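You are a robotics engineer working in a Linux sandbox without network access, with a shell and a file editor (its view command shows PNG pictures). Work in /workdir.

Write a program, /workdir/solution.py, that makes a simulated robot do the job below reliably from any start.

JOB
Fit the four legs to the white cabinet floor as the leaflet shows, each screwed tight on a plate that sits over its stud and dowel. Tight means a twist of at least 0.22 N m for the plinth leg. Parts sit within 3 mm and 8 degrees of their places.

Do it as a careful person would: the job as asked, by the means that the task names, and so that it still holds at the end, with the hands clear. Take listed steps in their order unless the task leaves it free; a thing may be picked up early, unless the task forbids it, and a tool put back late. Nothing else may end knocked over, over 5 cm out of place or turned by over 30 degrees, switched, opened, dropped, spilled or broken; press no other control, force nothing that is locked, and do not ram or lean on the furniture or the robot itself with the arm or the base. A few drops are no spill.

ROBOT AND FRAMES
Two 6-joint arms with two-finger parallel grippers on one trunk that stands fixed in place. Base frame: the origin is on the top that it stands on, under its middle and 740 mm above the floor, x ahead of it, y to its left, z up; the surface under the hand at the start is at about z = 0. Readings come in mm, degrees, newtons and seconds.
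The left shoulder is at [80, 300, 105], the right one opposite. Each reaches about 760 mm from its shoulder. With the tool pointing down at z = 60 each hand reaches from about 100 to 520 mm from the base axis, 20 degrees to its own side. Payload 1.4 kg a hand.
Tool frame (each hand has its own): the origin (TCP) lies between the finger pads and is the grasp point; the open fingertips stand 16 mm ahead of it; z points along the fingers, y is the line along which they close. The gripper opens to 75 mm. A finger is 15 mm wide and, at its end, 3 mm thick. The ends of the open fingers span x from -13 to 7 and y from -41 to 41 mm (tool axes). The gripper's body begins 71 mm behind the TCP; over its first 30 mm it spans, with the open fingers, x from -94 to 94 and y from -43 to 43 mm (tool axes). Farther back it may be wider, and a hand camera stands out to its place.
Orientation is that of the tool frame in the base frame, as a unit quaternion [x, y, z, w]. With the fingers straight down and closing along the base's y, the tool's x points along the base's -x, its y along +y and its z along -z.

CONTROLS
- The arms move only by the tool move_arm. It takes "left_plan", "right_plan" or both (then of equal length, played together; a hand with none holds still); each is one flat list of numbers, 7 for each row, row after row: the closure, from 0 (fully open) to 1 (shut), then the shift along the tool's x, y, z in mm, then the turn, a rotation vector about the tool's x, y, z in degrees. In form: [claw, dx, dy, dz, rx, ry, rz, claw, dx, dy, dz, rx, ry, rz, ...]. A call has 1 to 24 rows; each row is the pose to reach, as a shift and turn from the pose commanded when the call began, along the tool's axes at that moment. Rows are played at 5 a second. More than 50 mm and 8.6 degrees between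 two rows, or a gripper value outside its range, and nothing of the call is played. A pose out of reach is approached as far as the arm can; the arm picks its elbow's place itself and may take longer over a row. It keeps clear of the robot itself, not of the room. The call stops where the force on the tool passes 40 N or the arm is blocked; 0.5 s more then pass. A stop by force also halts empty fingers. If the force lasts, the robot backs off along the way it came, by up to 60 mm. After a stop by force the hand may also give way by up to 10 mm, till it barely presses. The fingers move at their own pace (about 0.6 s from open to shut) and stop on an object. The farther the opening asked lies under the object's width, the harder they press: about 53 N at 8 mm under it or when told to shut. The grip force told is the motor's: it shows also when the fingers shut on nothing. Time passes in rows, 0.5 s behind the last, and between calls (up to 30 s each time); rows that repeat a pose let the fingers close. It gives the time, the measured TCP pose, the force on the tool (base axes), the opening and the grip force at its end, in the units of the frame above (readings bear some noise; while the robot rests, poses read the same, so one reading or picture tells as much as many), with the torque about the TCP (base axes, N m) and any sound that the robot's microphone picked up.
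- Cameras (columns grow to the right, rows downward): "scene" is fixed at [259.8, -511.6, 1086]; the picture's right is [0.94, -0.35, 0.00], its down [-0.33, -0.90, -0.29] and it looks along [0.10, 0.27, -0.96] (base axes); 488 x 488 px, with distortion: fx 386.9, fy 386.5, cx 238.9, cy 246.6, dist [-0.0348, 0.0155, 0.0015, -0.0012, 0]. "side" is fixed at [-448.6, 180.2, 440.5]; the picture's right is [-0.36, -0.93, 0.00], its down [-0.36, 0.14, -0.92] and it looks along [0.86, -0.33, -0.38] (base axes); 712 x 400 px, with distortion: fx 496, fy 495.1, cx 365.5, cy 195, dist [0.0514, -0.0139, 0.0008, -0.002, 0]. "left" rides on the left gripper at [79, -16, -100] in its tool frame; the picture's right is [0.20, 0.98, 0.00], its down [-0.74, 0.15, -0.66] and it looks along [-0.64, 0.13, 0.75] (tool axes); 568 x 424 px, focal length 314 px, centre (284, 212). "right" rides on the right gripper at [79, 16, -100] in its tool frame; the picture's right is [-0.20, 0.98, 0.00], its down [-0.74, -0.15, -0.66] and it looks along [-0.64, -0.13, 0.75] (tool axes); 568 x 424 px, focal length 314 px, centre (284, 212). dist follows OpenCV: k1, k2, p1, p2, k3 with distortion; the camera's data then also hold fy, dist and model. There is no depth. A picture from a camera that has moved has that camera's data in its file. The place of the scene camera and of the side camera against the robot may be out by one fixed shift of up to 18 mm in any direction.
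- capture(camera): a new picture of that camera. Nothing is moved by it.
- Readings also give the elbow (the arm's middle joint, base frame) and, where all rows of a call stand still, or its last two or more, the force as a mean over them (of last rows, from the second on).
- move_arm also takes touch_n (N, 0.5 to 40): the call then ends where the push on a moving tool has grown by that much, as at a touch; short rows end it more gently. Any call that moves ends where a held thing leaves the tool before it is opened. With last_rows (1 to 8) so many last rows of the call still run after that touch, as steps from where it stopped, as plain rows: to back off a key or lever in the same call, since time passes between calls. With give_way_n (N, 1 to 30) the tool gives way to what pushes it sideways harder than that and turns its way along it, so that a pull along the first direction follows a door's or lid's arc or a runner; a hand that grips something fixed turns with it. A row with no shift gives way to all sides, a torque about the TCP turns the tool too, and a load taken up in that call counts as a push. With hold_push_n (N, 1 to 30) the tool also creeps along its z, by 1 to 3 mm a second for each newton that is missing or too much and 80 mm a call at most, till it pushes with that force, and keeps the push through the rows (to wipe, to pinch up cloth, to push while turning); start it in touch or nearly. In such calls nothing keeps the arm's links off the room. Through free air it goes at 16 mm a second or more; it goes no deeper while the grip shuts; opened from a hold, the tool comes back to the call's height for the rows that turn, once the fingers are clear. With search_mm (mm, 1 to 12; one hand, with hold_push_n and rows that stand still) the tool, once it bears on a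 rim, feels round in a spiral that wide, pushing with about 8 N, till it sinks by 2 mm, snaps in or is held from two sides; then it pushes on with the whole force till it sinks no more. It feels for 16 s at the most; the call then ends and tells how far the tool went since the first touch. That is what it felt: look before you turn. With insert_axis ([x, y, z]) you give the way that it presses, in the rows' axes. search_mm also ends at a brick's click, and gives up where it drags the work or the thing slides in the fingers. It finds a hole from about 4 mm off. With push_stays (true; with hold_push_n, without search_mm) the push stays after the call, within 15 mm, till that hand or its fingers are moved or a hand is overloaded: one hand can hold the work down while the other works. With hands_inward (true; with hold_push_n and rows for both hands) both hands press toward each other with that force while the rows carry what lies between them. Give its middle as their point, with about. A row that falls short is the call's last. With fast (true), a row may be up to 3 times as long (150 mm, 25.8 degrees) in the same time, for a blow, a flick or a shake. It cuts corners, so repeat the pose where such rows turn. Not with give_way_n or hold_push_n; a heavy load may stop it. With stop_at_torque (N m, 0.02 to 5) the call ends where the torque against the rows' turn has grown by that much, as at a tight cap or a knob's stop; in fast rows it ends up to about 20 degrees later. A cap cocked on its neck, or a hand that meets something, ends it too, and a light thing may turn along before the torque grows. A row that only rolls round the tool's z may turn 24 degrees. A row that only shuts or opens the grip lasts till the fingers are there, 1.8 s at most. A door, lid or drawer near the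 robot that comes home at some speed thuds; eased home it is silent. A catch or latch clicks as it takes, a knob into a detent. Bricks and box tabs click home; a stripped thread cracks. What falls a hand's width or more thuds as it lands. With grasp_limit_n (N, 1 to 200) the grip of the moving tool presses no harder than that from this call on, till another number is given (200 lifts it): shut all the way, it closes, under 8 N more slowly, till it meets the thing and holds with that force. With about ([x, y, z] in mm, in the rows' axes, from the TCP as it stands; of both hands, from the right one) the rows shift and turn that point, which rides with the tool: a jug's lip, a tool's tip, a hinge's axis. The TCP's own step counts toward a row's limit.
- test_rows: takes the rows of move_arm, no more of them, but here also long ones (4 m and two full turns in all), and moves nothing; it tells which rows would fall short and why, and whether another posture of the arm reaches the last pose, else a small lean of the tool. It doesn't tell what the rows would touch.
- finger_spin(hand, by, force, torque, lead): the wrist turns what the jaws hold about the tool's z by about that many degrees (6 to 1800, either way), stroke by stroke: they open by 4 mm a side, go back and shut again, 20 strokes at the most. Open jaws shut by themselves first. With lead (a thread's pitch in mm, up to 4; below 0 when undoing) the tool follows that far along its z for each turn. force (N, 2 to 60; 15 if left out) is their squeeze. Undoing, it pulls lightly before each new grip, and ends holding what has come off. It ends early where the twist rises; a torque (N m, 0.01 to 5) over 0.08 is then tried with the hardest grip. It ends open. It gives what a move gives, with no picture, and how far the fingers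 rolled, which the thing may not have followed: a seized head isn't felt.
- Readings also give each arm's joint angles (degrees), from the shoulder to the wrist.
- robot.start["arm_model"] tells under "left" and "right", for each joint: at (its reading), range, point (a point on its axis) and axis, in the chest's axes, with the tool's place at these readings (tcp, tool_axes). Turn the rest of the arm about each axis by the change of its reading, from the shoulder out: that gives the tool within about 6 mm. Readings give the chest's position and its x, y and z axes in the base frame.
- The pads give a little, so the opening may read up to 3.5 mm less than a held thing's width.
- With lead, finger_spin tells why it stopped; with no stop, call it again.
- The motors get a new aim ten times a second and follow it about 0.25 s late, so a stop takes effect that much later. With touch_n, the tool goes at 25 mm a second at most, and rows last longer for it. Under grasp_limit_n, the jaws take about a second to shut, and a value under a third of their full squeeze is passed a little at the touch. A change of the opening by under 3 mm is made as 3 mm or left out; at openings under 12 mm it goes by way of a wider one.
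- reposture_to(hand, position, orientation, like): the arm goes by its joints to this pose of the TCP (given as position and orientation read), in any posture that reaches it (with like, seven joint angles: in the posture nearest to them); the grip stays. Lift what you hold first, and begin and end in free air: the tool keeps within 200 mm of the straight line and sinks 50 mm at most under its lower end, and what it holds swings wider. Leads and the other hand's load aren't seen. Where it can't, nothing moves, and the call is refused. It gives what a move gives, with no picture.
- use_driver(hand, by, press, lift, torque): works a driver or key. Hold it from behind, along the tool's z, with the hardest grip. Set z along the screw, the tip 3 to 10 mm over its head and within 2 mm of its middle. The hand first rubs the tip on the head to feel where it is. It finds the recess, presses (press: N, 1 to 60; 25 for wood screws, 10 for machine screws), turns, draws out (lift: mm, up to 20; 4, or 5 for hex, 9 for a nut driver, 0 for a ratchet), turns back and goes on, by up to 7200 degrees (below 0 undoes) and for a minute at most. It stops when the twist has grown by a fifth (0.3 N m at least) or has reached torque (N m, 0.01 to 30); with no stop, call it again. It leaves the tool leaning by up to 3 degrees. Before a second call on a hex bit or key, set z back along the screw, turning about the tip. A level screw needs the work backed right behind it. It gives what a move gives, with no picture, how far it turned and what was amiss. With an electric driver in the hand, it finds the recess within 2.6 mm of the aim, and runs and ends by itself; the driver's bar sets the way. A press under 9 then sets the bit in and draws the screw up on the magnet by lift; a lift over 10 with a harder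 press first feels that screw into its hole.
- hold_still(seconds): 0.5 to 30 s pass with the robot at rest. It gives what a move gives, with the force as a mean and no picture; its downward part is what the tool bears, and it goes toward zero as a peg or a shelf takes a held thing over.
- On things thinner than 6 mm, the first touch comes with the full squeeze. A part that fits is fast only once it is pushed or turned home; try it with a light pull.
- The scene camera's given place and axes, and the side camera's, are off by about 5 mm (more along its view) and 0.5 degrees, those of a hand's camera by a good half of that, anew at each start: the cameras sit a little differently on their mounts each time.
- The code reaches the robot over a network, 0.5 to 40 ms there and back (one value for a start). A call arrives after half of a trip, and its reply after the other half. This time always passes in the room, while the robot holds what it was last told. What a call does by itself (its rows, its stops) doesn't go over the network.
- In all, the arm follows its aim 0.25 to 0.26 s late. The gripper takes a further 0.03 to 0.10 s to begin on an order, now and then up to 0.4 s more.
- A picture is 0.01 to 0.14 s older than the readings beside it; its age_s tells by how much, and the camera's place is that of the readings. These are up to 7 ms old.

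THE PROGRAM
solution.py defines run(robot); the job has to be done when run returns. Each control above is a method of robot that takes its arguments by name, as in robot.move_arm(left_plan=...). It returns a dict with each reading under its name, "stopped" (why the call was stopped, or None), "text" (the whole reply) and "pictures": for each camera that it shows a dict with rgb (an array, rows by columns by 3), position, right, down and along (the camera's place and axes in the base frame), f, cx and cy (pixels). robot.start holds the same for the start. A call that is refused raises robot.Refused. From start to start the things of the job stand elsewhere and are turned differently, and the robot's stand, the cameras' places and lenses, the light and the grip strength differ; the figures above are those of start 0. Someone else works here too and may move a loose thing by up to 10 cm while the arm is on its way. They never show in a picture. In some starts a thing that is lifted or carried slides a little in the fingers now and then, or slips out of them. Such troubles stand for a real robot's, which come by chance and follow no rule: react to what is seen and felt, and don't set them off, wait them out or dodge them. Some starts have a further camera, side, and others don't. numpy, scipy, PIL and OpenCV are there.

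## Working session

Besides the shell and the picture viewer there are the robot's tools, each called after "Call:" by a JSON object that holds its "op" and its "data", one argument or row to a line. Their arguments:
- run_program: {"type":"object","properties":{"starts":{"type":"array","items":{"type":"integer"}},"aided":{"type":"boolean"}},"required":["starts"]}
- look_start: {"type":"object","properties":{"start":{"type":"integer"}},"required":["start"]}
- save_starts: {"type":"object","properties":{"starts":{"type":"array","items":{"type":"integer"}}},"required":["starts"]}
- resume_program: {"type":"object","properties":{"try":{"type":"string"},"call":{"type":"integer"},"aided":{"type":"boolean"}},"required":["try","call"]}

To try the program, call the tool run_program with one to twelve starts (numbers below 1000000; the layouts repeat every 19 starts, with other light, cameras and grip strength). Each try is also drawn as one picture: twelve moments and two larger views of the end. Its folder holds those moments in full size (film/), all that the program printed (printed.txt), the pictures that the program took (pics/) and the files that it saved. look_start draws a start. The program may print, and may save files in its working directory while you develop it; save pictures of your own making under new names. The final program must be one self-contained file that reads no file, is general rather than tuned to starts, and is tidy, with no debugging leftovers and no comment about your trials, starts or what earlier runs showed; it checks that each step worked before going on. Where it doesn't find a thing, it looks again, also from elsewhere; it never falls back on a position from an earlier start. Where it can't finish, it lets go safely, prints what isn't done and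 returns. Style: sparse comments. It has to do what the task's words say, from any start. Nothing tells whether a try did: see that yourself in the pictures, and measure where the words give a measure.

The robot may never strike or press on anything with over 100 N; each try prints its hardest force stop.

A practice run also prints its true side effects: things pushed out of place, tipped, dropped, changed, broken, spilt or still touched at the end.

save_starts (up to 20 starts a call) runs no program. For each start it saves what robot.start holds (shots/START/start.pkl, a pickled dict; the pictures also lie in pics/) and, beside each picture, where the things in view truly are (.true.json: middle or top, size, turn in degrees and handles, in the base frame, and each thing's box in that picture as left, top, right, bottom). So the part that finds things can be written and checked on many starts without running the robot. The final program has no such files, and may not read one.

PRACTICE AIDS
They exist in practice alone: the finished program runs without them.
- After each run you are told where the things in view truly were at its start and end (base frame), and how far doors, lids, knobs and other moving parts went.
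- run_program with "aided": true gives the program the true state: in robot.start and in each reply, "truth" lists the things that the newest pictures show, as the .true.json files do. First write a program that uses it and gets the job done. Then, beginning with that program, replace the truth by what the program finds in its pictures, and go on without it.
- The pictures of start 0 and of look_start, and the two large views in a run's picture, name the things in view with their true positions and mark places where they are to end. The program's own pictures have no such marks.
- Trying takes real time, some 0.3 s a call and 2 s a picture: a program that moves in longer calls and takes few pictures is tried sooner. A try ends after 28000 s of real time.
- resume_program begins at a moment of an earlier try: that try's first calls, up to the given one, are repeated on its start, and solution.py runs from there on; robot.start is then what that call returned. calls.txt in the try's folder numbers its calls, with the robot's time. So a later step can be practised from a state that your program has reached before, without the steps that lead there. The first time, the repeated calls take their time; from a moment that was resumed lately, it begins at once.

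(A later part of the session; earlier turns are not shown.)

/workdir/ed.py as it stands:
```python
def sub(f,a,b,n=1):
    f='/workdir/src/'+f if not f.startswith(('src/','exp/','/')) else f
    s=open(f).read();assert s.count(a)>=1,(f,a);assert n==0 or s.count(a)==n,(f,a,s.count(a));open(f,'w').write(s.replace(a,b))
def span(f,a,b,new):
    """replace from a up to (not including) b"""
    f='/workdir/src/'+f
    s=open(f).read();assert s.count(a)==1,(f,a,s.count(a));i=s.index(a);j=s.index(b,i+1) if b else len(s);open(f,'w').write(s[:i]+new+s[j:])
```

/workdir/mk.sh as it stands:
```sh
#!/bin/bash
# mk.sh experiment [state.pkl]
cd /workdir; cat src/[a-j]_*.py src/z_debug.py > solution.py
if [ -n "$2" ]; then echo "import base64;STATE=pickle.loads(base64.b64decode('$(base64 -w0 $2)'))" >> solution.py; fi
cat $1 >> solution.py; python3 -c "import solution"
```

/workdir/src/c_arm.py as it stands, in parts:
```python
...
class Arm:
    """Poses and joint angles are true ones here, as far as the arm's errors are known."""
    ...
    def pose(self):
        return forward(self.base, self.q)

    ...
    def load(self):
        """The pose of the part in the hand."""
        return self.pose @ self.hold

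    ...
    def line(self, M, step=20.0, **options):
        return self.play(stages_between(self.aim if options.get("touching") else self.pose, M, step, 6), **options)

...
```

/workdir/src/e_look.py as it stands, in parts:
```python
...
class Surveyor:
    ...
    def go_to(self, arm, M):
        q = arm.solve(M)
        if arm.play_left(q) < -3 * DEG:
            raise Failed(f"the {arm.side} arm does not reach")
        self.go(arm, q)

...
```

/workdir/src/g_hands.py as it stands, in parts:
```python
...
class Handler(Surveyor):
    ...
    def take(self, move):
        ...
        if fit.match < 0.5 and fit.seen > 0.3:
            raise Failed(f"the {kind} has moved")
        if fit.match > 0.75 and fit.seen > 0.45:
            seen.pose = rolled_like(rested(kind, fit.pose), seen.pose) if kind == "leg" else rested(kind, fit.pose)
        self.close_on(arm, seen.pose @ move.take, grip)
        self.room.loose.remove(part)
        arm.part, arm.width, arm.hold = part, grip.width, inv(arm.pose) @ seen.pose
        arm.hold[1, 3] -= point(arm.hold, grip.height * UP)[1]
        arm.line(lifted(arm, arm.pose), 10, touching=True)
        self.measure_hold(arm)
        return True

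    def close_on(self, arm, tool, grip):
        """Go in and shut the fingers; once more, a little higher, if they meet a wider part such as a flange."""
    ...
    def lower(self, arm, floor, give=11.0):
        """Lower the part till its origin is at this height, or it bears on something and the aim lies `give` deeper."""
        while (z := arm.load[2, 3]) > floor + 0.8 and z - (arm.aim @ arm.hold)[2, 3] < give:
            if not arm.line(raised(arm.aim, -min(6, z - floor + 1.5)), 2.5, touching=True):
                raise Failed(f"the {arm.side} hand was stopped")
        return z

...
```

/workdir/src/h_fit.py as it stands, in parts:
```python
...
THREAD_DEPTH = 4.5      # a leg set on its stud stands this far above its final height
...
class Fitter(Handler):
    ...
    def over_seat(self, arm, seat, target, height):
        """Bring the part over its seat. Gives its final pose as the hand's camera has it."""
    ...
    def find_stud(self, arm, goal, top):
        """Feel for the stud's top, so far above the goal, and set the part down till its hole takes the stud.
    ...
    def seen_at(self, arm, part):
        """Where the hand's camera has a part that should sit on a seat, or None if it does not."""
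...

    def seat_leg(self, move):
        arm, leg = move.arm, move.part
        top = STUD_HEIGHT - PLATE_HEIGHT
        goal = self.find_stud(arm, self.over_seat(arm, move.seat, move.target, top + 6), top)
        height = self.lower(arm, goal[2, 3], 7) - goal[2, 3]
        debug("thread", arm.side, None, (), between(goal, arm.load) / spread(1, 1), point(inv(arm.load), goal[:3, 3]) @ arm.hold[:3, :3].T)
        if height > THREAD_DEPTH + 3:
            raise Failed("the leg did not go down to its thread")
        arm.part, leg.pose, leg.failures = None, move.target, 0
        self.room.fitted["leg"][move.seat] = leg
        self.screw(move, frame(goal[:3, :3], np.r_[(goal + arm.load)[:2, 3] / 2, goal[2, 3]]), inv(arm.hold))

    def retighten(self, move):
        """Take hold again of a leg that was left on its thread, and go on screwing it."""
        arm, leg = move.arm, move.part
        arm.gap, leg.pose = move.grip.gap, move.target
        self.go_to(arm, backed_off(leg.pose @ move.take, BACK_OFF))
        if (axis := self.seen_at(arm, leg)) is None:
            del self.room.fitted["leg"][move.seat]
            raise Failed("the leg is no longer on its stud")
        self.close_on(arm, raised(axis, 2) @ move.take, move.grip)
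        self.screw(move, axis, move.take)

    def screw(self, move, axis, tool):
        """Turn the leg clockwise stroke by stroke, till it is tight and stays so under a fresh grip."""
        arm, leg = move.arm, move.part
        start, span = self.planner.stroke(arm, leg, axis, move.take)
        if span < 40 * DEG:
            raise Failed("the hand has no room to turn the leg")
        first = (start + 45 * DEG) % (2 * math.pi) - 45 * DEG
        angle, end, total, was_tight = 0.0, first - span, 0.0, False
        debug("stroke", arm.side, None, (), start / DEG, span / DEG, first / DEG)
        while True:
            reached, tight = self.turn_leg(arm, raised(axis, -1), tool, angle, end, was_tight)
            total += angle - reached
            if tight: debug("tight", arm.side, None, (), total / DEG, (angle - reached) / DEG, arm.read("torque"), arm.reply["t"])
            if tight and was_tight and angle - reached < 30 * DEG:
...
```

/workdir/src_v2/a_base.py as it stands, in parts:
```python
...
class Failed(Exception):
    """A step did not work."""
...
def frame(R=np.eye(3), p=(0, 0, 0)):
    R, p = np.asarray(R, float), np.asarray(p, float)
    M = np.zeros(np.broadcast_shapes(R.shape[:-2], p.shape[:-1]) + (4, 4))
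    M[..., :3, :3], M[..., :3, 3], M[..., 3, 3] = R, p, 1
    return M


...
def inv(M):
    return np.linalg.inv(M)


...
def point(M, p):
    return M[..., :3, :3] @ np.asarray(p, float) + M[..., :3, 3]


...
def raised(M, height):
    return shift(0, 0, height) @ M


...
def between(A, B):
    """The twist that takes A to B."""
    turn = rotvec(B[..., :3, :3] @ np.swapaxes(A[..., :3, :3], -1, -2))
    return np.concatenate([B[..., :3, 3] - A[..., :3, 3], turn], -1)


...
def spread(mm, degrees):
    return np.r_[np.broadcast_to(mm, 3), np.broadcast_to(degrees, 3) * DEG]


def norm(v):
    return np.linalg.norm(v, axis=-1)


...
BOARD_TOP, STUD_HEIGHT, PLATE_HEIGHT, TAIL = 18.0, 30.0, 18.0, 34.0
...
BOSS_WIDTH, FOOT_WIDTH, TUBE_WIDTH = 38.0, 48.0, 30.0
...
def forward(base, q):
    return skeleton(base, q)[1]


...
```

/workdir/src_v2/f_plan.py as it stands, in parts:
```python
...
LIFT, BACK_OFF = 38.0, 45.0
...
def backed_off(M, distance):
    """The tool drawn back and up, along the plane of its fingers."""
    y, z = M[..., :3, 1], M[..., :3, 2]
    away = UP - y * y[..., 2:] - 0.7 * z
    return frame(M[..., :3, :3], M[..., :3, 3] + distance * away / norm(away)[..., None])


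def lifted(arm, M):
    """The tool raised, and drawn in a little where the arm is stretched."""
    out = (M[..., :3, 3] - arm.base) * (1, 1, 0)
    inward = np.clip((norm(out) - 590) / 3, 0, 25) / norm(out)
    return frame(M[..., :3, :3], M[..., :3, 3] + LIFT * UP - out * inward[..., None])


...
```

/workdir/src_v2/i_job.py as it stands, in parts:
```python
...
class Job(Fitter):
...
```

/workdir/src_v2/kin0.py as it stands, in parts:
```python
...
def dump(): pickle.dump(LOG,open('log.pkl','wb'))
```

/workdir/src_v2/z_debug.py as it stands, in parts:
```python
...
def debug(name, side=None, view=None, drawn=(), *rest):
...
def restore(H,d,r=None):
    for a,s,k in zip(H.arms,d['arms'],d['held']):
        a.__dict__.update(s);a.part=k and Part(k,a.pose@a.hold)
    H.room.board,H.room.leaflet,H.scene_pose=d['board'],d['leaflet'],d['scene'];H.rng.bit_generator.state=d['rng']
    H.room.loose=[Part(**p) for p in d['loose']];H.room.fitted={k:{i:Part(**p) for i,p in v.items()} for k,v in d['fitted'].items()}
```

View /workdir/v/a.png

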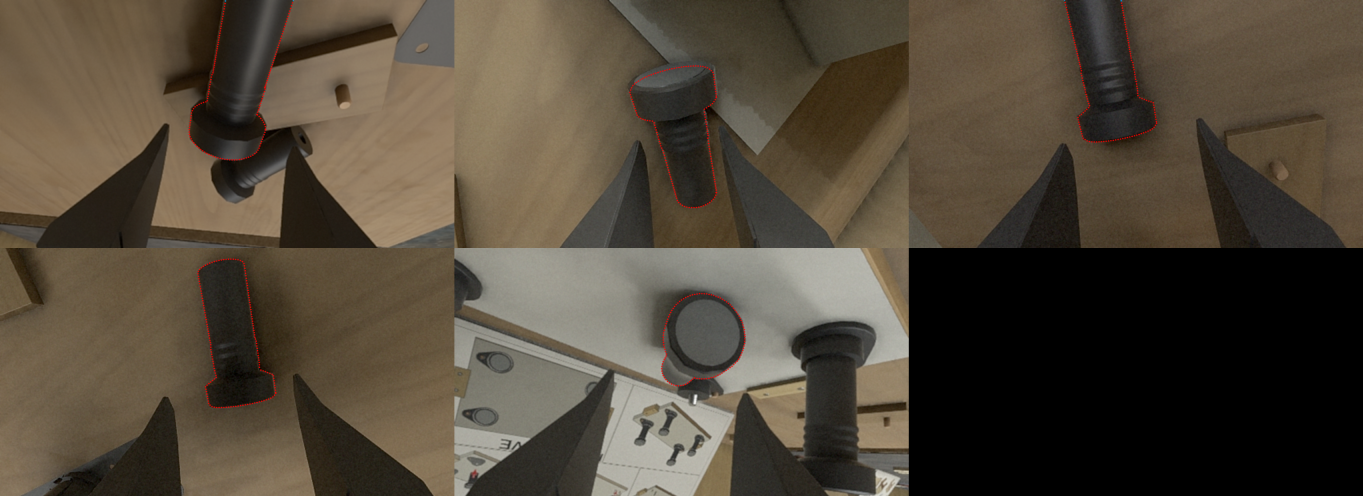

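```bash
cd /workdir && python3 - <<'E'
from ed import *
span('h_fit.py','    def seat_leg','    def screw','''    def seat_leg(self, move):
        arm, leg = move.arm, move.part
        top = STUD_HEIGHT - PLATE_HEIGHT
        goal = self.over_seat(arm, move.seat, move.target, top + 6)
        try:
            goal = self.find_stud(arm, goal, top)
            height = self.lower(arm, goal[2, 3], 7) - goal[2, 3]
        except Dropped:
            self.leave_on_stud(move)
            raise
        debug("thread", arm.side, None, (), between(goal, arm.load) / spread(1, 1), point(inv(arm.load), goal[:3, 3]) @ arm.hold[:3, :3].T)
        if height > THREAD_DEPTH + 3:
            raise Failed("the leg did not go down to its thread")
        axis = frame(goal[:3, :3], np.r_[(goal + arm.load)[:2, 3] / 2, goal[2, 3]])
        self.leave_on_stud(move)
        self.screw(move, axis, inv(arm.hold))

    def leave_on_stud(self, move):
        """From here on the leg is only turned, not lifted, as long as it is seen there."""
        move.arm.part, move.part.pose, move.part.failures = None, move.target, 0
        self.room.fitted["leg"][move.seat] = move.part

    def retighten(self, move):
        """Take hold again of a leg that was left on its thread, and go on screwing it."""
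        arm, leg = move.arm, move.part
        arm.gap, leg.pose = move.grip.gap, move.target
        self.go_to(arm, backed_off(leg.pose @ move.take, BACK_OFF))
        if (axis := self.seen_at(arm, leg)) is None:
            arm.bad_poses.append(leg.pose @ move.take)
            if leg.failures > 1:
                del self.room.fitted["leg"][move.seat]
            raise Failed("the leg is not seen on its stud")
        self.close_on(arm, raised(axis, 2) @ move.take, move.grip)
        self.screw(move, axis, move.take)

''')
sub('h_fit.py','''                del self.room.fitted["leg"][move.seat]
                raise Failed("the leg turns''','''                arm.part, arm.width, arm.hold = self.room.fitted["leg"].pop(move.seat), FOOT_WIDTH, inv(tool)
                raise Failed("the leg turns''')
sub('g_hands.py','''        arm.line(lifted(arm, arm.pose), 10, touching=True)
''','''        if not arm.line(lifted(arm, arm.pose), 10, touching=True):
            arm.part = None
            raise Failed(f"the {kind} is caught on something")
''')
E
cat > exp/stress.py <<'E'

_run=run
_print=print
def print(*a,**k):
    _print(*a,**k)
    if 'file' not in k: _print('>>',*a,file=open('log.txt','a'))
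_rows=Arm.rows;_follow=Arm.follow;_send=Arm.send
S=dict(n=dict(plate=0,leg=0),at=None,rng=np.random.default_rng(int(time.time()*1000)%100000))
def follow(self,goal):
    far=norm(forward(self.base,goal)[:3,3]-self.pose[:3,3])>120
    if self.part and far and S['n'][self.part.kind]<LIMIT[self.part.kind] and S['rng'].random()<CHANCE[self.part.kind]:
        S['n'][self.part.kind]+=1;S['at']=S['rng'].uniform(.25,.95)
    return _follow(self,goal)
def send(self,steps,**o):
    if S['at'] is None: return _send(self,steps,**o)
    k=max(1,int(S['at']*min(len(steps),20)));S['at']=None
    p=np.array(_rows(self,steps[:k+3])[self.side+'_plan']).reshape(-1,7);p[k:,0]=1-(self.width+12)/75.6
    self.reply=self.robot.move_arm(**{self.side+'_plan':p.ravel().tolist()})
    debug('DROP',self.side,None,(),self.part.kind,self.load[:3,3].round(),self.load[2,2])
    self.gap=0;_send(self,np.eye(4)[None]);self.reply['stopped']='dropped'
Arm.follow,Arm.send=follow,send
LIMIT=dict(plate=4,leg=2);CHANCE=dict(plate=.6,leg=.25)
def run(robot):
    if 'STATE' in globals(): Job.first_look=lambda self:restore(self,STATE)
    try: _run(robot)
    finally: dump()
E
./mk.sh exp/stress.py
```

```text
(no output)
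```

Call:
{"op": "run_program", "data": {
  "starts": [18,3,4,11,14,0,1,8]
}}

```text
start 18: the program ran to its end; ended at 1283 s after 1047 calls; force stops 0; side effects: none; picture: runs/026_start18/film.png
truly, at the start (base frame, mm): leg plate middle [281.0, 163.0, 9.0], turned 31.0 degrees; leg plate middle [345.0, 35.0, 9.0], turned 133.0 degrees; leg plate middle [492.0, -432.0, 9.0], turned -142.0 degrees; leg plate middle [674.0, -291.0, 9.0], turned 156.0 degrees; plinth leg middle [251.0, 0.0, 20.0], turned 114.0 degrees; plinth leg middle [159.0, -204.0, 20.0], turned -21.0 degrees; plinth leg middle [482.0, -540.0, 20.0], turned 144.0 degrees; plinth leg middle [743.0, -546.0, 20.0], turned -66.0 degrees; pine offcut middle [255.0, 481.0, 10.0], turned -76.0 degrees; leaflet middle [601.0, 50.0, 133.0], turned -46.0 degrees; leg stand middle [145.0, 67.0, 13.0], turned -45.0 degrees; leg stand middle [604.0, -510.0, 13.0], turned -73.0 degrees
truly, at the end (base frame, mm): leg plate middle [544.0, -222.0, 27.0], turned -45.0 degrees; leg plate middle [270.0, -153.0, 27.0], turned 135.0 degrees; leg plate middle [372.0, -50.0, 27.0], turned 137.0 degrees; leg plate middle [442.0, -325.0, 27.0], turned -45.0 degrees; plinth leg middle [378.0, -57.0, 79.0], turned 173.0 degrees; plinth leg middle [276.0, -159.0, 79.0], turned 14.0 degrees; plinth leg middle [435.0, -317.0, 79.0], turned -144.0 degrees; plinth leg middle [537.0, -216.0, 79.0], turned -131.0 degrees; pine offcut middle [255.0, 481.0, 10.0], turned -76.0 degrees
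Trying again: the plate slipped out of the right hand.
Trying again: the plate slipped out of the right hand.
Trying again: the leg slipped out of the right hand.
All four legs are tight on their plates.

start 3: the program ran to its end; ended at 1451 s after 1182 calls; force stops 0; side effects: none; picture: runs/026_start3/film.png
truly, at the start (base frame, mm): leg plate middle [309.0, 563.0, 9.0], turned 88.0 degrees; leg plate middle [134.0, 520.0, 9.0], turned 117.0 degrees; leg plate middle [363.0, 67.0, 9.0], turned 32.0 degrees; leg plate middle [33.0, 128.0, 9.0], turned -159.0 degrees; plinth leg middle [311.0, 769.0, 20.0], turned -86.0 degrees; plinth leg middle [149.0, 698.0, 20.0], turned -180.0 degrees; plinth leg middle [124.0, 210.0, 20.0], turned 153.0 degrees; plinth leg middle [464.0, -9.0, 20.0], turned -23.0 degrees; leaflet middle [573.0, 420.0, 133.0], turned -88.0 degrees; leg stand middle [367.0, -56.0, 13.0], turned -70.0 degrees; brad box middle [670.0, -230.0, 18.0], turned -73.0 degrees; leg stand middle [300.0, 695.0, 13.0], turned -90.0 degrees
truly, at the end (base frame, mm): leg plate middle [377.0, 451.0, 27.0], turned 91.0 degrees; leg plate middle [377.0, 209.0, 27.0], turned -90.0 degrees; leg plate middle [232.0, 209.0, 27.0], turned -89.0 degrees; leg plate middle [232.0, 452.0, 27.0], turned 90.0 degrees; plinth leg middle [377.0, 218.0, 79.0], turned -147.0 degrees; plinth leg middle [233.0, 218.0, 79.0], turned 146.0 degrees; plinth leg middle [377.0, 442.0, 79.0], turned 101.0 degrees; plinth leg middle [233.0, 442.0, 79.0], turned -61.0 degrees; leg stand middle [300.0, 695.0, 13.0], turned -90.0 degrees
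Trying again: the plate slipped out of the left hand.
Trying again: the plate slipped out of the left hand.
Trying again: the plate slipped out of the left hand.
Trying again: the plate slipped out of the left hand.
Trying again: the leg slipped out of the left hand.
Trying again: no free way for the left arm.
Trying again: the leg slipped out of the left hand.
All four legs are tight on their plates.

start 4: the program ran to its end; ended at 1785 s after 1439 calls; force stops 0; side effects: none; picture: runs/026_start4/film.png
truly, at the start (base frame, mm): leg plate middle [33.0, 162.0, 9.0], turned -146.0 degrees; leg plate middle [501.0, 267.0, 9.0], turned -162.0 degrees; leg plate middle [213.0, -462.0, 9.0], turned 112.0 degrees; leg plate middle [181.0, -239.0, 9.0], turned 11.0 degrees; plinth leg middle [303.0, 509.0, 21.0], turned 122.0 degrees; plinth leg middle [208.0, 455.0, 20.0], turned 113.0 degrees; plinth leg middle [338.0, -198.0, 20.0], turned -101.0 degrees; plinth leg middle [524.0, -507.0, 20.0], turned -85.0 degrees; leg stand middle [367.0, -369.0, 13.0], turned -109.0 degrees; leg stand middle [279.0, 389.0, 13.0], turned -91.0 degrees; leaflet middle [642.0, -9.0, 133.0], turned -79.0 degrees; brad box middle [670.0, -530.0, 18.0], turned -73.0 degrees; pine offcut middle [670.0, 610.0, 10.0], turned -121.0 degrees
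truly, at the end (base frame, mm): leg plate middle [233.0, -92.0, 27.0], turned -89.0 degrees; leg plate middle [377.0, 152.0, 27.0], turned 91.0 degrees; leg plate middle [377.0, -91.0, 27.0], turned -90.0 degrees; leg plate middle [233.0, 152.0, 27.0], turned 90.0 degrees; plinth leg middle [377.0, -82.0, 79.0], turned 65.0 degrees; plinth leg middle [233.0, -82.0, 79.0], turned -97.0 degrees; plinth leg middle [233.0, 142.0, 79.0], turned -113.0 degrees; plinth leg middle [377.0, 142.0, 79.0], turned -99.0 degrees; leg stand middle [280.0, 389.0, 13.0], turned -91.0 degrees
Trying again: the plate slipped out of the left hand.
Trying again: the fingers did not close on the part.
Trying again: the plate slipped out of the left hand.
Trying again: the plate slipped out of the left hand.
Trying again: the plate is not where it was seen.
Trying again: the leg slipped out of the left hand.
Trying again: the leg slipped out of the left hand.
Trying again: the leg slipped out of the left hand.
Trying again: something is under the leg.
All four legs are tight on their plates.

start 11: the program ran to its end; ended at 1347 s after 1101 calls; force stops 0; side effects: none; picture: runs/026_start11/film.png
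truly, at the start (base frame, mm): leg plate middle [262.0, 797.0, 9.0], turned 0.0 degrees; leg plate middle [313.0, 586.0, 9.0], turned 34.0 degrees; leg plate middle [396.0, -178.0, 9.0], turned -45.0 degrees; leg plate middle [310.0, 72.0, 9.0], turned 178.0 degrees; plinth leg middle [187.0, 626.0, 20.0], turned -73.0 degrees; plinth leg middle [160.0, 525.0, 20.0], turned -123.0 degrees; plinth leg middle [127.0, 87.0, 20.0], turned 177.0 degrees; plinth leg middle [455.0, 12.0, 20.0], turned -79.0 degrees; leaflet middle [598.0, 309.0, 133.0], turned -91.0 degrees; brad box middle [670.0, -230.0, 18.0], turned -73.0 degrees; leg stand middle [342.0, -18.0, 13.0], turned -101.0 degrees; leg stand middle [300.0, 695.0, 13.0], turned -90.0 degrees
truly, at the end (base frame, mm): leg plate middle [377.0, 451.0, 27.0], turned 90.0 degrees; leg plate middle [233.0, 209.0, 27.0], turned -90.0 degrees; leg plate middle [233.0, 452.0, 27.0], turned 89.0 degrees; leg plate middle [377.0, 209.0, 27.0], turned -89.0 degrees; plinth leg middle [377.0, 218.0, 78.0], turned -156.0 degrees; plinth leg middle [233.0, 442.0, 79.0], turned -121.0 degrees; plinth leg middle [233.0, 218.0, 79.0], turned 173.0 degrees; plinth leg middle [377.0, 442.0, 79.0], turned -178.0 degrees; leg stand middle [300.0, 694.0, 13.0], turned -90.0 degrees
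Trying again: the plate slipped out of the left hand.
Trying again: the plate slipped out of the left hand.
Trying again: the plate slipped out of the left hand.
Trying again: the plate slipped out of the left hand.
Trying again: the leg slipped out of the left hand.
Trying again: the leg slipped out of the left hand.
All four legs are tight on their plates.

start 14: the program ran to its end; ended at 2812 s after 1994 calls; force stops 0; side effects: none; picture: runs/026_start14/film.png
truly, at the start (base frame, mm): leg plate middle [185.0, -97.0, 9.0], turned 19.0 degrees; leg plate middle [456.0, 50.0, 9.0], turned -8.0 degrees; leg plate middle [432.0, -729.0, 9.0], turned -2.0 degrees; leg plate middle [446.0, -541.0, 9.0], turned 7.0 degrees; plinth leg middle [88.0, 39.0, 20.0], turned 113.0 degrees; plinth leg middle [402.0, -102.0, 20.0], turned 22.0 degrees; plinth leg middle [116.0, -773.0, 20.0], turned -112.0 degrees; plinth leg middle [221.0, -552.0, 20.0], turned -91.0 degrees; leaflet middle [575.0, -247.0, 133.0], turned -88.0 degrees; pine offcut middle [620.0, 260.0, 10.0], turned -121.0 degrees; leg stand middle [321.0, -21.0, 13.0], turned -114.0 degrees; leg stand middle [250.0, -685.0, 13.0], turned -90.0 degrees
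truly, at the end (base frame, mm): leg plate middle [183.0, -199.0, 27.0], turned 90.0 degrees; leg plate middle [327.0, -442.0, 27.0], turned -90.0 degrees; leg plate middle [183.0, -441.0, 27.0], turned -90.0 degrees; leg plate middle [327.0, -198.0, 27.0], turned 91.0 degrees; plinth leg middle [183.0, -432.0, 79.0], turned 96.0 degrees; plinth leg middle [327.0, -208.0, 79.0], turned -137.0 degrees; plinth leg middle [183.0, -208.0, 79.0], turned 172.0 degrees; plinth leg middle [327.0, -432.0, 79.0], turned -157.0 degrees; leg stand middle [250.0, -685.0, 13.0], turned -90.0 degrees; top slat middle [260.0, 870.0, 8.0], turned 0.0 degrees
Trying again: the plate slipped out of the right hand.
Trying again: the plate slipped out of the right hand.
Trying again: the fingers did not close on the part.
Trying again: the plate slipped out of the right hand.
Trying again: the plate is not where it was seen.
Trying again: the plate is not where it was seen.
Trying again: the plate is not where it was seen.
Trying again: the plate is not where it was seen.
Trying again: the plate is not where it was seen.
Trying again: the plate is not where it was seen.
Trying again: the fingers did not close on the part.
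Trying again: the plate is not where it was seen.
Trying again: the plate is not where it was seen.
Trying again: the plate is not where it was seen.
Trying again: the fingers did not close on the part.
Trying again: the plate slipped out of the right hand.
Trying again: the leg did not go down to its thread.
Trying again: the leg is not where it was seen.
All four legs are tight on their plates.

start 0: the program ran to its end; ended at 1351 s after 1104 calls; force stops 0; side effects: none; picture: runs/026_start0/film.png
truly, at the start (base frame, mm): leg plate middle [206.0, 179.0, 9.0], turned 41.0 degrees; leg plate middle [-4.0, -117.0, 9.0], turned -120.0 degrees; leg plate middle [673.0, -525.0, 9.0], turned -35.0 degrees; leg plate middle [532.0, -332.0, 9.0], turned -137.0 degrees; plinth leg middle [97.0, 93.0, 20.0], turned 78.0 degrees; plinth leg middle [329.0, 122.0, 20.0], turned -103.0 degrees; plinth leg middle [486.0, -448.0, 20.0], turned -160.0 degrees; plinth leg middle [383.0, -494.0, 20.0], turned -122.0 degrees; pine offcut middle [184.0, 481.0, 10.0], turned -76.0 degrees; leg stand middle [150.0, -12.0, 13.0], turned -44.0 degrees; leaflet middle [626.0, -73.0, 133.0], turned -45.0 degrees; leg stand middle [590.0, -449.0, 13.0], turned -45.0 degrees
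truly, at the end (base frame, mm): leg plate middle [198.0, -152.0, 27.0], turned 134.0 degrees; leg plate middle [371.0, -325.0, 27.0], turned -45.0 degrees; leg plate middle [472.0, -222.0, 27.0], turned -44.0 degrees; leg plate middle [300.0, -51.0, 27.0], turned 135.0 degrees; plinth leg middle [466.0, -216.0, 79.0], turned -131.0 degrees; plinth leg middle [308.0, -57.0, 78.0], turned 9.0 degrees; plinth leg middle [364.0, -317.0, 79.0], turned -178.0 degrees; plinth leg middle [206.0, -159.0, 79.0], turned -130.0 degrees; sanding block middle [-106.0, 771.0, 14.0], turned -28.0 degrees; pine offcut middle [184.0, 481.0, 10.0], turned -76.0 degrees
Trying again: the plate slipped out of the right hand.
Trying again: the plate slipped out of the right hand.
Trying again: the plate slipped out of the right hand.
Trying again: the plate slipped out of the right hand.
All four legs are tight on their plates.

start 1: the program ran to its end; ended at 2608 s after 1950 calls; force stops 0; side effects: none; picture: runs/026_start1/film.png
truly, at the start (base frame, mm): leg plate middle [113.0, 146.0, 9.0], turned -141.0 degrees; leg plate middle [163.0, 552.0, 9.0], turned -148.0 degrees; leg plate middle [453.0, -330.0, 9.0], turned 28.0 degrees; leg plate middle [76.0, -96.0, 9.0], turned 90.0 degrees; plinth leg middle [364.0, 535.0, 20.0], turned 98.0 degrees; plinth leg middle [227.0, 272.0, 20.0], turned 58.0 degrees; plinth leg middle [391.0, -235.0, 20.0], turned -123.0 degrees; plinth leg middle [144.0, -134.0, 20.0], turned 28.0 degrees; leg stand middle [328.0, 415.0, 13.0], turned -67.0 degrees; leg stand middle [244.0, -198.0, 13.0], turned -67.0 degrees; leaflet middle [557.0, 116.0, 133.0], turned -84.0 degrees; brad box middle [670.0, -480.0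, 18.0], turned -73.0 degrees
truly, at the end (base frame, mm): leg plate middle [150.0, 122.0, 9.0], turned -3.0 degrees; leg plate middle [377.0, 202.0, 27.0], turned 90.0 degrees; leg plate middle [377.0, -41.0, 27.0], turned -90.0 degrees; leg plate middle [233.0, -41.0, 27.0], turned -90.0 degrees; plinth leg middle [364.0, 535.0, 20.0], turned 98.0 degrees; plinth leg middle [227.0, 272.0, 20.0], turned 58.0 degrees; plinth leg middle [391.0, -235.0, 20.0], turned -123.0 degrees; plinth leg middle [144.0, -134.0, 20.0], turned 28.0 degrees; leg stand middle [328.0, 415.0, 13.0], turned -67.0 degrees
rying again: the fingers did not close on the part.
Trying again: the fingers did not close on the part.
Trying again: the fingers did not close on the part.
Trying again: the fingers did not close on the part.
Trying again: the fingers did not close on the part.
Trying again: the fingers did not close on the part.
Trying again: the plate is not where it was seen.
Trying again: the plate is not where it was seen.
Trying again: the plate is not where it was seen.
Trying again: the plate is not where it was seen.
Trying again: the fingers did not close on the part.
Trying again: the fingers did not close on the part.
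Trying again: the fingers did not close on the part.
Trying again: the fingers did not close on the part.
Trying again: no free way for the left arm.
Trying again: the fingers did not close on the part.
Trying again: the fingers did not close on the part.
Trying again: the fingers did not close on the part.
Trying again: the plate is not where it was seen.
Trying again: the plate is not where it was seen.
Trying again: the plate is not where it was seen.
Trying again: no free way for the left arm.
Trying again: the fingers did not close on the part.
Trying again: the plate is not where it was seen.
Trying again: the plate is not where it was seen.
Trying again: the plate is not where it was seen.
Trying again: the fingers did not close on the part.
Trying again: the fingers did not close on the part.
Trying again: the fingers did not close on the part.
Trying again: the fingers did not close on the part.
Trying again: the fingers did not close on the part.
Trying again: the plate is not where it was seen.
Trying again: the fingers did not close on the part.
Trying again: the plate is not where it was seen.
Trying again: the plate is not where it was seen.
Trying again: the fingers did not close on the part.
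Trying again: the fingers did not close on the part.
Trying again: the plate is not where it was seen.
Trying again: the fingers did not close on the part.
Trying again: no free way for the left arm.
Trying again: the fingers did not close on the part.
Trying again: the fingers did not close on the part.
Trying again: the fingers did not close on the part.
Trying again: the fingers did not close on the part.
Trying again: the fingers did not close on the part.
Trying again: the plate has moved.
Trying again: the fingers did not close on the part.
Giving up: too many tries with the plates.
Not done: 1 plate(s) not fitted, 4 leg(s) not fitted.

start 8: the program ran to its end; ended at 1565 s after 1214 calls; force stops 0; side effects: plinth leg on the floor; picture: runs/026_start8/film.png
truly, at the start (base frame, mm): leg plate middle [69.0, 507.0, 9.0], turned 47.0 degrees; leg plate middle [457.0, 629.0, 9.0], turned 126.0 degrees; leg plate middle [237.0, 72.0, 9.0], turned 68.0 degrees; leg plate middle [376.0, 92.0, 9.0], turned 67.0 degrees; plinth leg middle [198.0, 796.0, 20.0], turned -177.0 degrees; plinth leg middle [367.0, 560.0, 20.0], turned 16.0 degrees; plinth leg middle [211.0, -162.0, 20.0], turned -46.0 degrees; plinth leg middle [493.0, -64.0, 20.0], turned -33.0 degrees; leaflet middle [585.0, 322.0, 133.0], turned -93.0 degrees; leg stand middle [363.0, -30.0, 13.0], turned -89.0 degrees; brad box middle [670.0, -230.0, 18.0], turned -73.0 degrees
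truly, at the end (base frame, mm): leg plate middle [233.0, 452.0, 27.0], turned 89.0 degrees; leg plate middle [377.0, 452.0, 27.0], turned 89.0 degrees; leg plate middle [233.0, 209.0, 27.0], turned -88.0 degrees; leg plate middle [377.0, 208.0, 27.0], turned -90.0 degrees; plinth leg middle [377.0, 218.0, 79.0], turned 137.0 degrees; plinth leg middle [233.0, 442.0, 79.0], turned -124.0 degrees; plinth leg middle [195.0, -531.0, -720.0], turned -168.0 degrees; plinth leg middle [233.0, 218.0, 78.0], turned 153.0 degrees; leg stand middle [201.0, 724.0, 13.0], turned -94.0 degrees
Trying again: the plate slipped out of the left hand.
Trying again: the leg slipped out of the left hand.
Trying again: the leg slipped out of the left hand.
Trying again: the leg is not where it was seen.
Giving up: no further leg was found within reach.
Not done: 1 leg(s) not fitted.
```

```bash
cd /workdir; ./mk.sh exp/full.py; for s in 18 3 4 11 14 0 1 8; do echo "== $s"; grep -E "DROP|left the tool|MOVE" runs/026_start$s/log.txt | grep -A1 -E "DROP|left the tool" | grep -v '^--' | cut -c1-52 | paste - - | tr -s ' '; done; grep -E "locate" runs/026_start1/log.txt | sed -n '4,12p' | cut -c1-90; grep -E "locate" runs/026_start14/log.txt | sed -n '4,24p' | cut -c1-90
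```

```text
== 18
 DROP right plate [ 450. -174. 87.] 1.00	 MOVE right plate [ 478. -225. 27.] cost 3.2 tilt 
 DROP right plate [380. -65. 91.] 1.00	 MOVE right plate [ 411. -101. 27.] cost 3.1 tilt 
 DROP right leg [ 324. -211. 130.] 1.00	 MOVE right leg [ 307. -230. 38.] cost 7.6 tilt 68
== 3
 DROP left plate [267. 485. 73.] 1.00	 MOVE left plate [202. 536. 9.] cost 3.0 tilt 0 h 
 DROP left plate [354. 257. 82.] 1.00	 MOVE left plate [329. 314. 27.] cost 3.0 tilt 0 h 
 DROP left plate [369. 207. 87.] 1.00	 MOVE left plate [343. 268. 27.] cost 3.0 tilt 0 h 
 DROP left plate [270. 169. 81.] 0.98	 MOVE left plate [287. 175. 27.] cost 3.2 tilt 0 h 
 STOP left stopped in row 9 (left hand): the held th	 MOVE left leg [259. 266. 38.] cost 7.9 tilt 68 h 7
 DROP left leg [374. 400. 86.] 1.00	 MOVE left leg [344. 337. 38.] cost 8.5 tilt -45 h 
== 4
 DROP left plate [381. 134. 85.] 1.00	 MOVE left plate [484. 192. 9.] cost 3.8 tilt 20 h
 DROP left plate [236. 83. 101.] 1.00	 MOVE left plate [209. 22. 27.] cost 3.0 tilt 0 h 
 DROP left plate [198. -75. 119.] 0.99	 MOVE left plate [157. -42. 9.] cost 3.2 tilt 0 h 
 DROP left leg [357. 211. 74.] 0.90	 MOVE left leg [203. 447. 23.] cost 11.2 tilt -97 h
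 DROP left leg [341. 320. 77.] 0.11	 MOVE left leg [256. 221. 20.] cost 9.7 tilt -68 h 
 STOP left stopped in row 7 (left hand): the held th	 MOVE right leg [ 517. -515. 20.] cost 10.6 tilt 1
== 11
 DROP left plate [230. 224. 74.] 1.00	 MOVE left plate [268. 255. 27.] cost 3.0 tilt 0 h 
 DROP left plate [330. 676. 104.] 0.87	 MOVE left plate [336. 754. 9.] cost 3.7 tilt -20 
 DROP left plate [366. 620. 87.] 0.90	 MOVE left plate [367. 668. 9.] cost 3.6 tilt -10 
 DROP left plate [386. 567. 88.] 0.91	 MOVE left plate [377. 584. 9.] cost 3.2 tilt 0 h 
 DROP left leg [428. 100. 154.] 0.21	 MOVE right leg [353. 29. 20.] cost 9.7 tilt 68 h 
 DROP left leg [249. 295. 164.] 0.38	 MOVE left leg [303. 240. 38.] cost 9.5 tilt -48 h 
== 14
 DROP right plate [ 328. -423. 106.] 0.98	 MOVE right plate [ 425. -334. 9.] cost 3.1 tilt 
 DROP right plate [ 365. -291. 73.] 0.99	 MOVE right plate [ 387. -322. 9.] cost 3.1 tilt 
 DROP right plate [ 340. -210. 78.] 1.00	 MOVE right plate [ 384. -255. 9.] cost 4.4 tilt 
 DROP right plate [ 290. -219. 82.] 1.00	 MOVE right plate [ 340. -233. 27.] cost 4.2 tilt 
== 0
 DROP right plate [305. -47. 85.] 1.00	 MOVE right plate [344. -79. 27.] cost 3.0 tilt 0 h
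 DROP right plate [ 151. -129. 69.] 1.00	 MOVE right plate [ 123. -108. 9.] cost 3.1 tilt 
 DROP right plate [279. 125. 77.] 1.00	 MOVE right plate [235. 158. 9.] cost 3.3 tilt -10
 DROP right plate [252. 78. 78.] 0.99	 MOVE right plate [250. 98. 9.] cost 3.1 tilt 0 h
== 1
 DROP left plate [308. 195. 90.] 1.00	 MOVE left plate [225. 141. 27.] cost 3.0 tilt 0 h 
== 8
 DROP left plate [358. 441. 82.] 1.00	 MOVE left plate [432. 444. 9.] cost 3.7 tilt 10 h
 DROP left leg [328. 240. 75.] 0.94	 MOVE left leg [369. 319. 38.] cost 7.9 tilt 68 h 7
 DROP left leg [291. -68. 125.] 0.33	 MOVE left leg [474. -67. 20.] cost 8.9 tilt 68 h 7
19 locate left plate 0.69 1.00 [-5.88 -5.36  8.29] [1.   8.29]
22 locate left plate 0.82 1.00 [-3.48 -1.91 12.87] [ 1.   12.86]
25 locate left plate 1.00 1.00 [-0.22 -4.84  2.93] [1.   2.91]
34 locate left plate 1.00 1.00 [-7.96  4.47  1.96] [1.   1.96]
35 locate left plate 1.00 1.00 [ 1.5  -0.35  1.57] [1.   1.57]
44 locate left plate 0.66 1.00 [ -4.74 -19.29 -11.47] [1.   1.41]
47 locate left plate 0.85 1.00 [-4.81 -4.9  14.83] [ 1.   14.82]
48 locate left plate 0.66 1.00 [ 2.02  2.41 -0.27] [ 1.   14.55]
51 locate left plate 0.80 1.00 [-1.93  0.68  0.36] [ 1.   14.91]
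21 locate right plate 0.63 1.00 [ 3.62 -4.26 -0.5 ] [ 1.  -0.5]
24 locate right plate 0.92 1.00 [ 3.15 -0.56  2.92] [1.   2.92]
28 locate right plate 0.75 1.00 [-3.48  3.94 -0.88] [ 1.   -0.88]
37 locate right plate 0.47 1.00 [ 5.66 -1.78  3.52] [1.   3.54]
39 locate right plate 0.93 1.00 [0.15 3.81 3.78] [1.   3.78]
48 locate right plate 0.99 1.00 [ 1.4  -6.73 10.48] [ 1.   10.48]
58 locate right plate 0.40 1.00 [-1.61  2.4  -0.01] [ 1.   -0.01]
60 locate right plate 0.60 1.00 [-0.2  -1.92  3.57] [1.   3.57]
88 locate right leg 0.84 0.74 [-34.07   7.92  14.43] [ 0.12 18.05]
115 locate right plate 0.41 1.00 [11.23  4.06 -0.35] [ 1.   -0.57]
118 locate left leg 0.70 1.00 [-16.01 -20.41  -3.99] [  0.48 -15.45]
122 locate left plate 0.36 1.00 [ -6.05 -12.59  -2.51] [ 1.   -2.51]
127 locate right plate 0.59 1.00 [-0.04  3.84  2.97] [1.   2.97]
162 locate right plate 0.63 1.00 [-11.66   1.42  -1.24] [ 1.   -1.14]
165 locate right plate 0.54 1.00 [ 2.72 -9.54  0.14] [1.   0.15]
170 locate left plate 0.39 1.00 [ -2.59 -12.08   2.62] [1.   2.62]
172 locate right plate 0.46 1.00 [18.66  8.69 -8.34] [ 1.   -8.34]
198 locate right plate 0.65 1.00 [-3.3   2.41  6.22] [1.   6.59]
199 locate right plate 0.66 1.00 [-1.76  0.37  8.79] [1.  8.8]
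202 locate right plate 0.99 1.00 [-1.15  1.62 -0.03] [ 1.   -0.04]
206 locate right plate 0.83 0.87 [-3.02 -0.14  3.42] [ 1.   21.41]
```

```bash
cd /workdir && ls && wc -l src/*.py && cat mk.sh && cat lg.sh && ls runs | tail -20
```

```text
dm.py
ed.py
exp
k0.py
lg.sh
mk.sh
mont.py
pics
runs
shots
sol_v2.py
solution.py
src
src_v1
src_v2
start0
v
  300 src/a_base.py
  367 src/b_vision.py
  208 src/c_arm.py
  162 src/d_room.py
  196 src/e_look.py
  231 src/f_plan.py
  164 src/g_hands.py
  184 src/h_fit.py
   82 src/i_job.py
   75 src/kin0.py
   38 src/z_debug.py
 2007 total
#!/bin/bash
# mk.sh experiment [state.pkl]
cd /workdir; cat src/[a-j]_*.py src/z_debug.py > solution.py
if [ -n "$2" ]; then echo "import base64;STATE=pickle.loads(base64.b64decode('$(base64 -w0 $2)'))" >> solution.py; fi
cat $1 >> solution.py; python3 -c "import solution"
#!/bin/bash
# lg.sh run [from] : short log
grep -vE "^[0-9]+ (survey|board|hold|near)|^ twist| SHORT" runs/$1/log.txt | cut -c1-${2:-170}
024_start10
024_start11
024_start12
024_start14
024_start16
024_start17
024_start2
024_start3
024_start4
024_start7
024_start8
025_start14
026_start0
026_start1
026_start11
026_start14
026_start18
026_start3
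026_start4
026_start8
```

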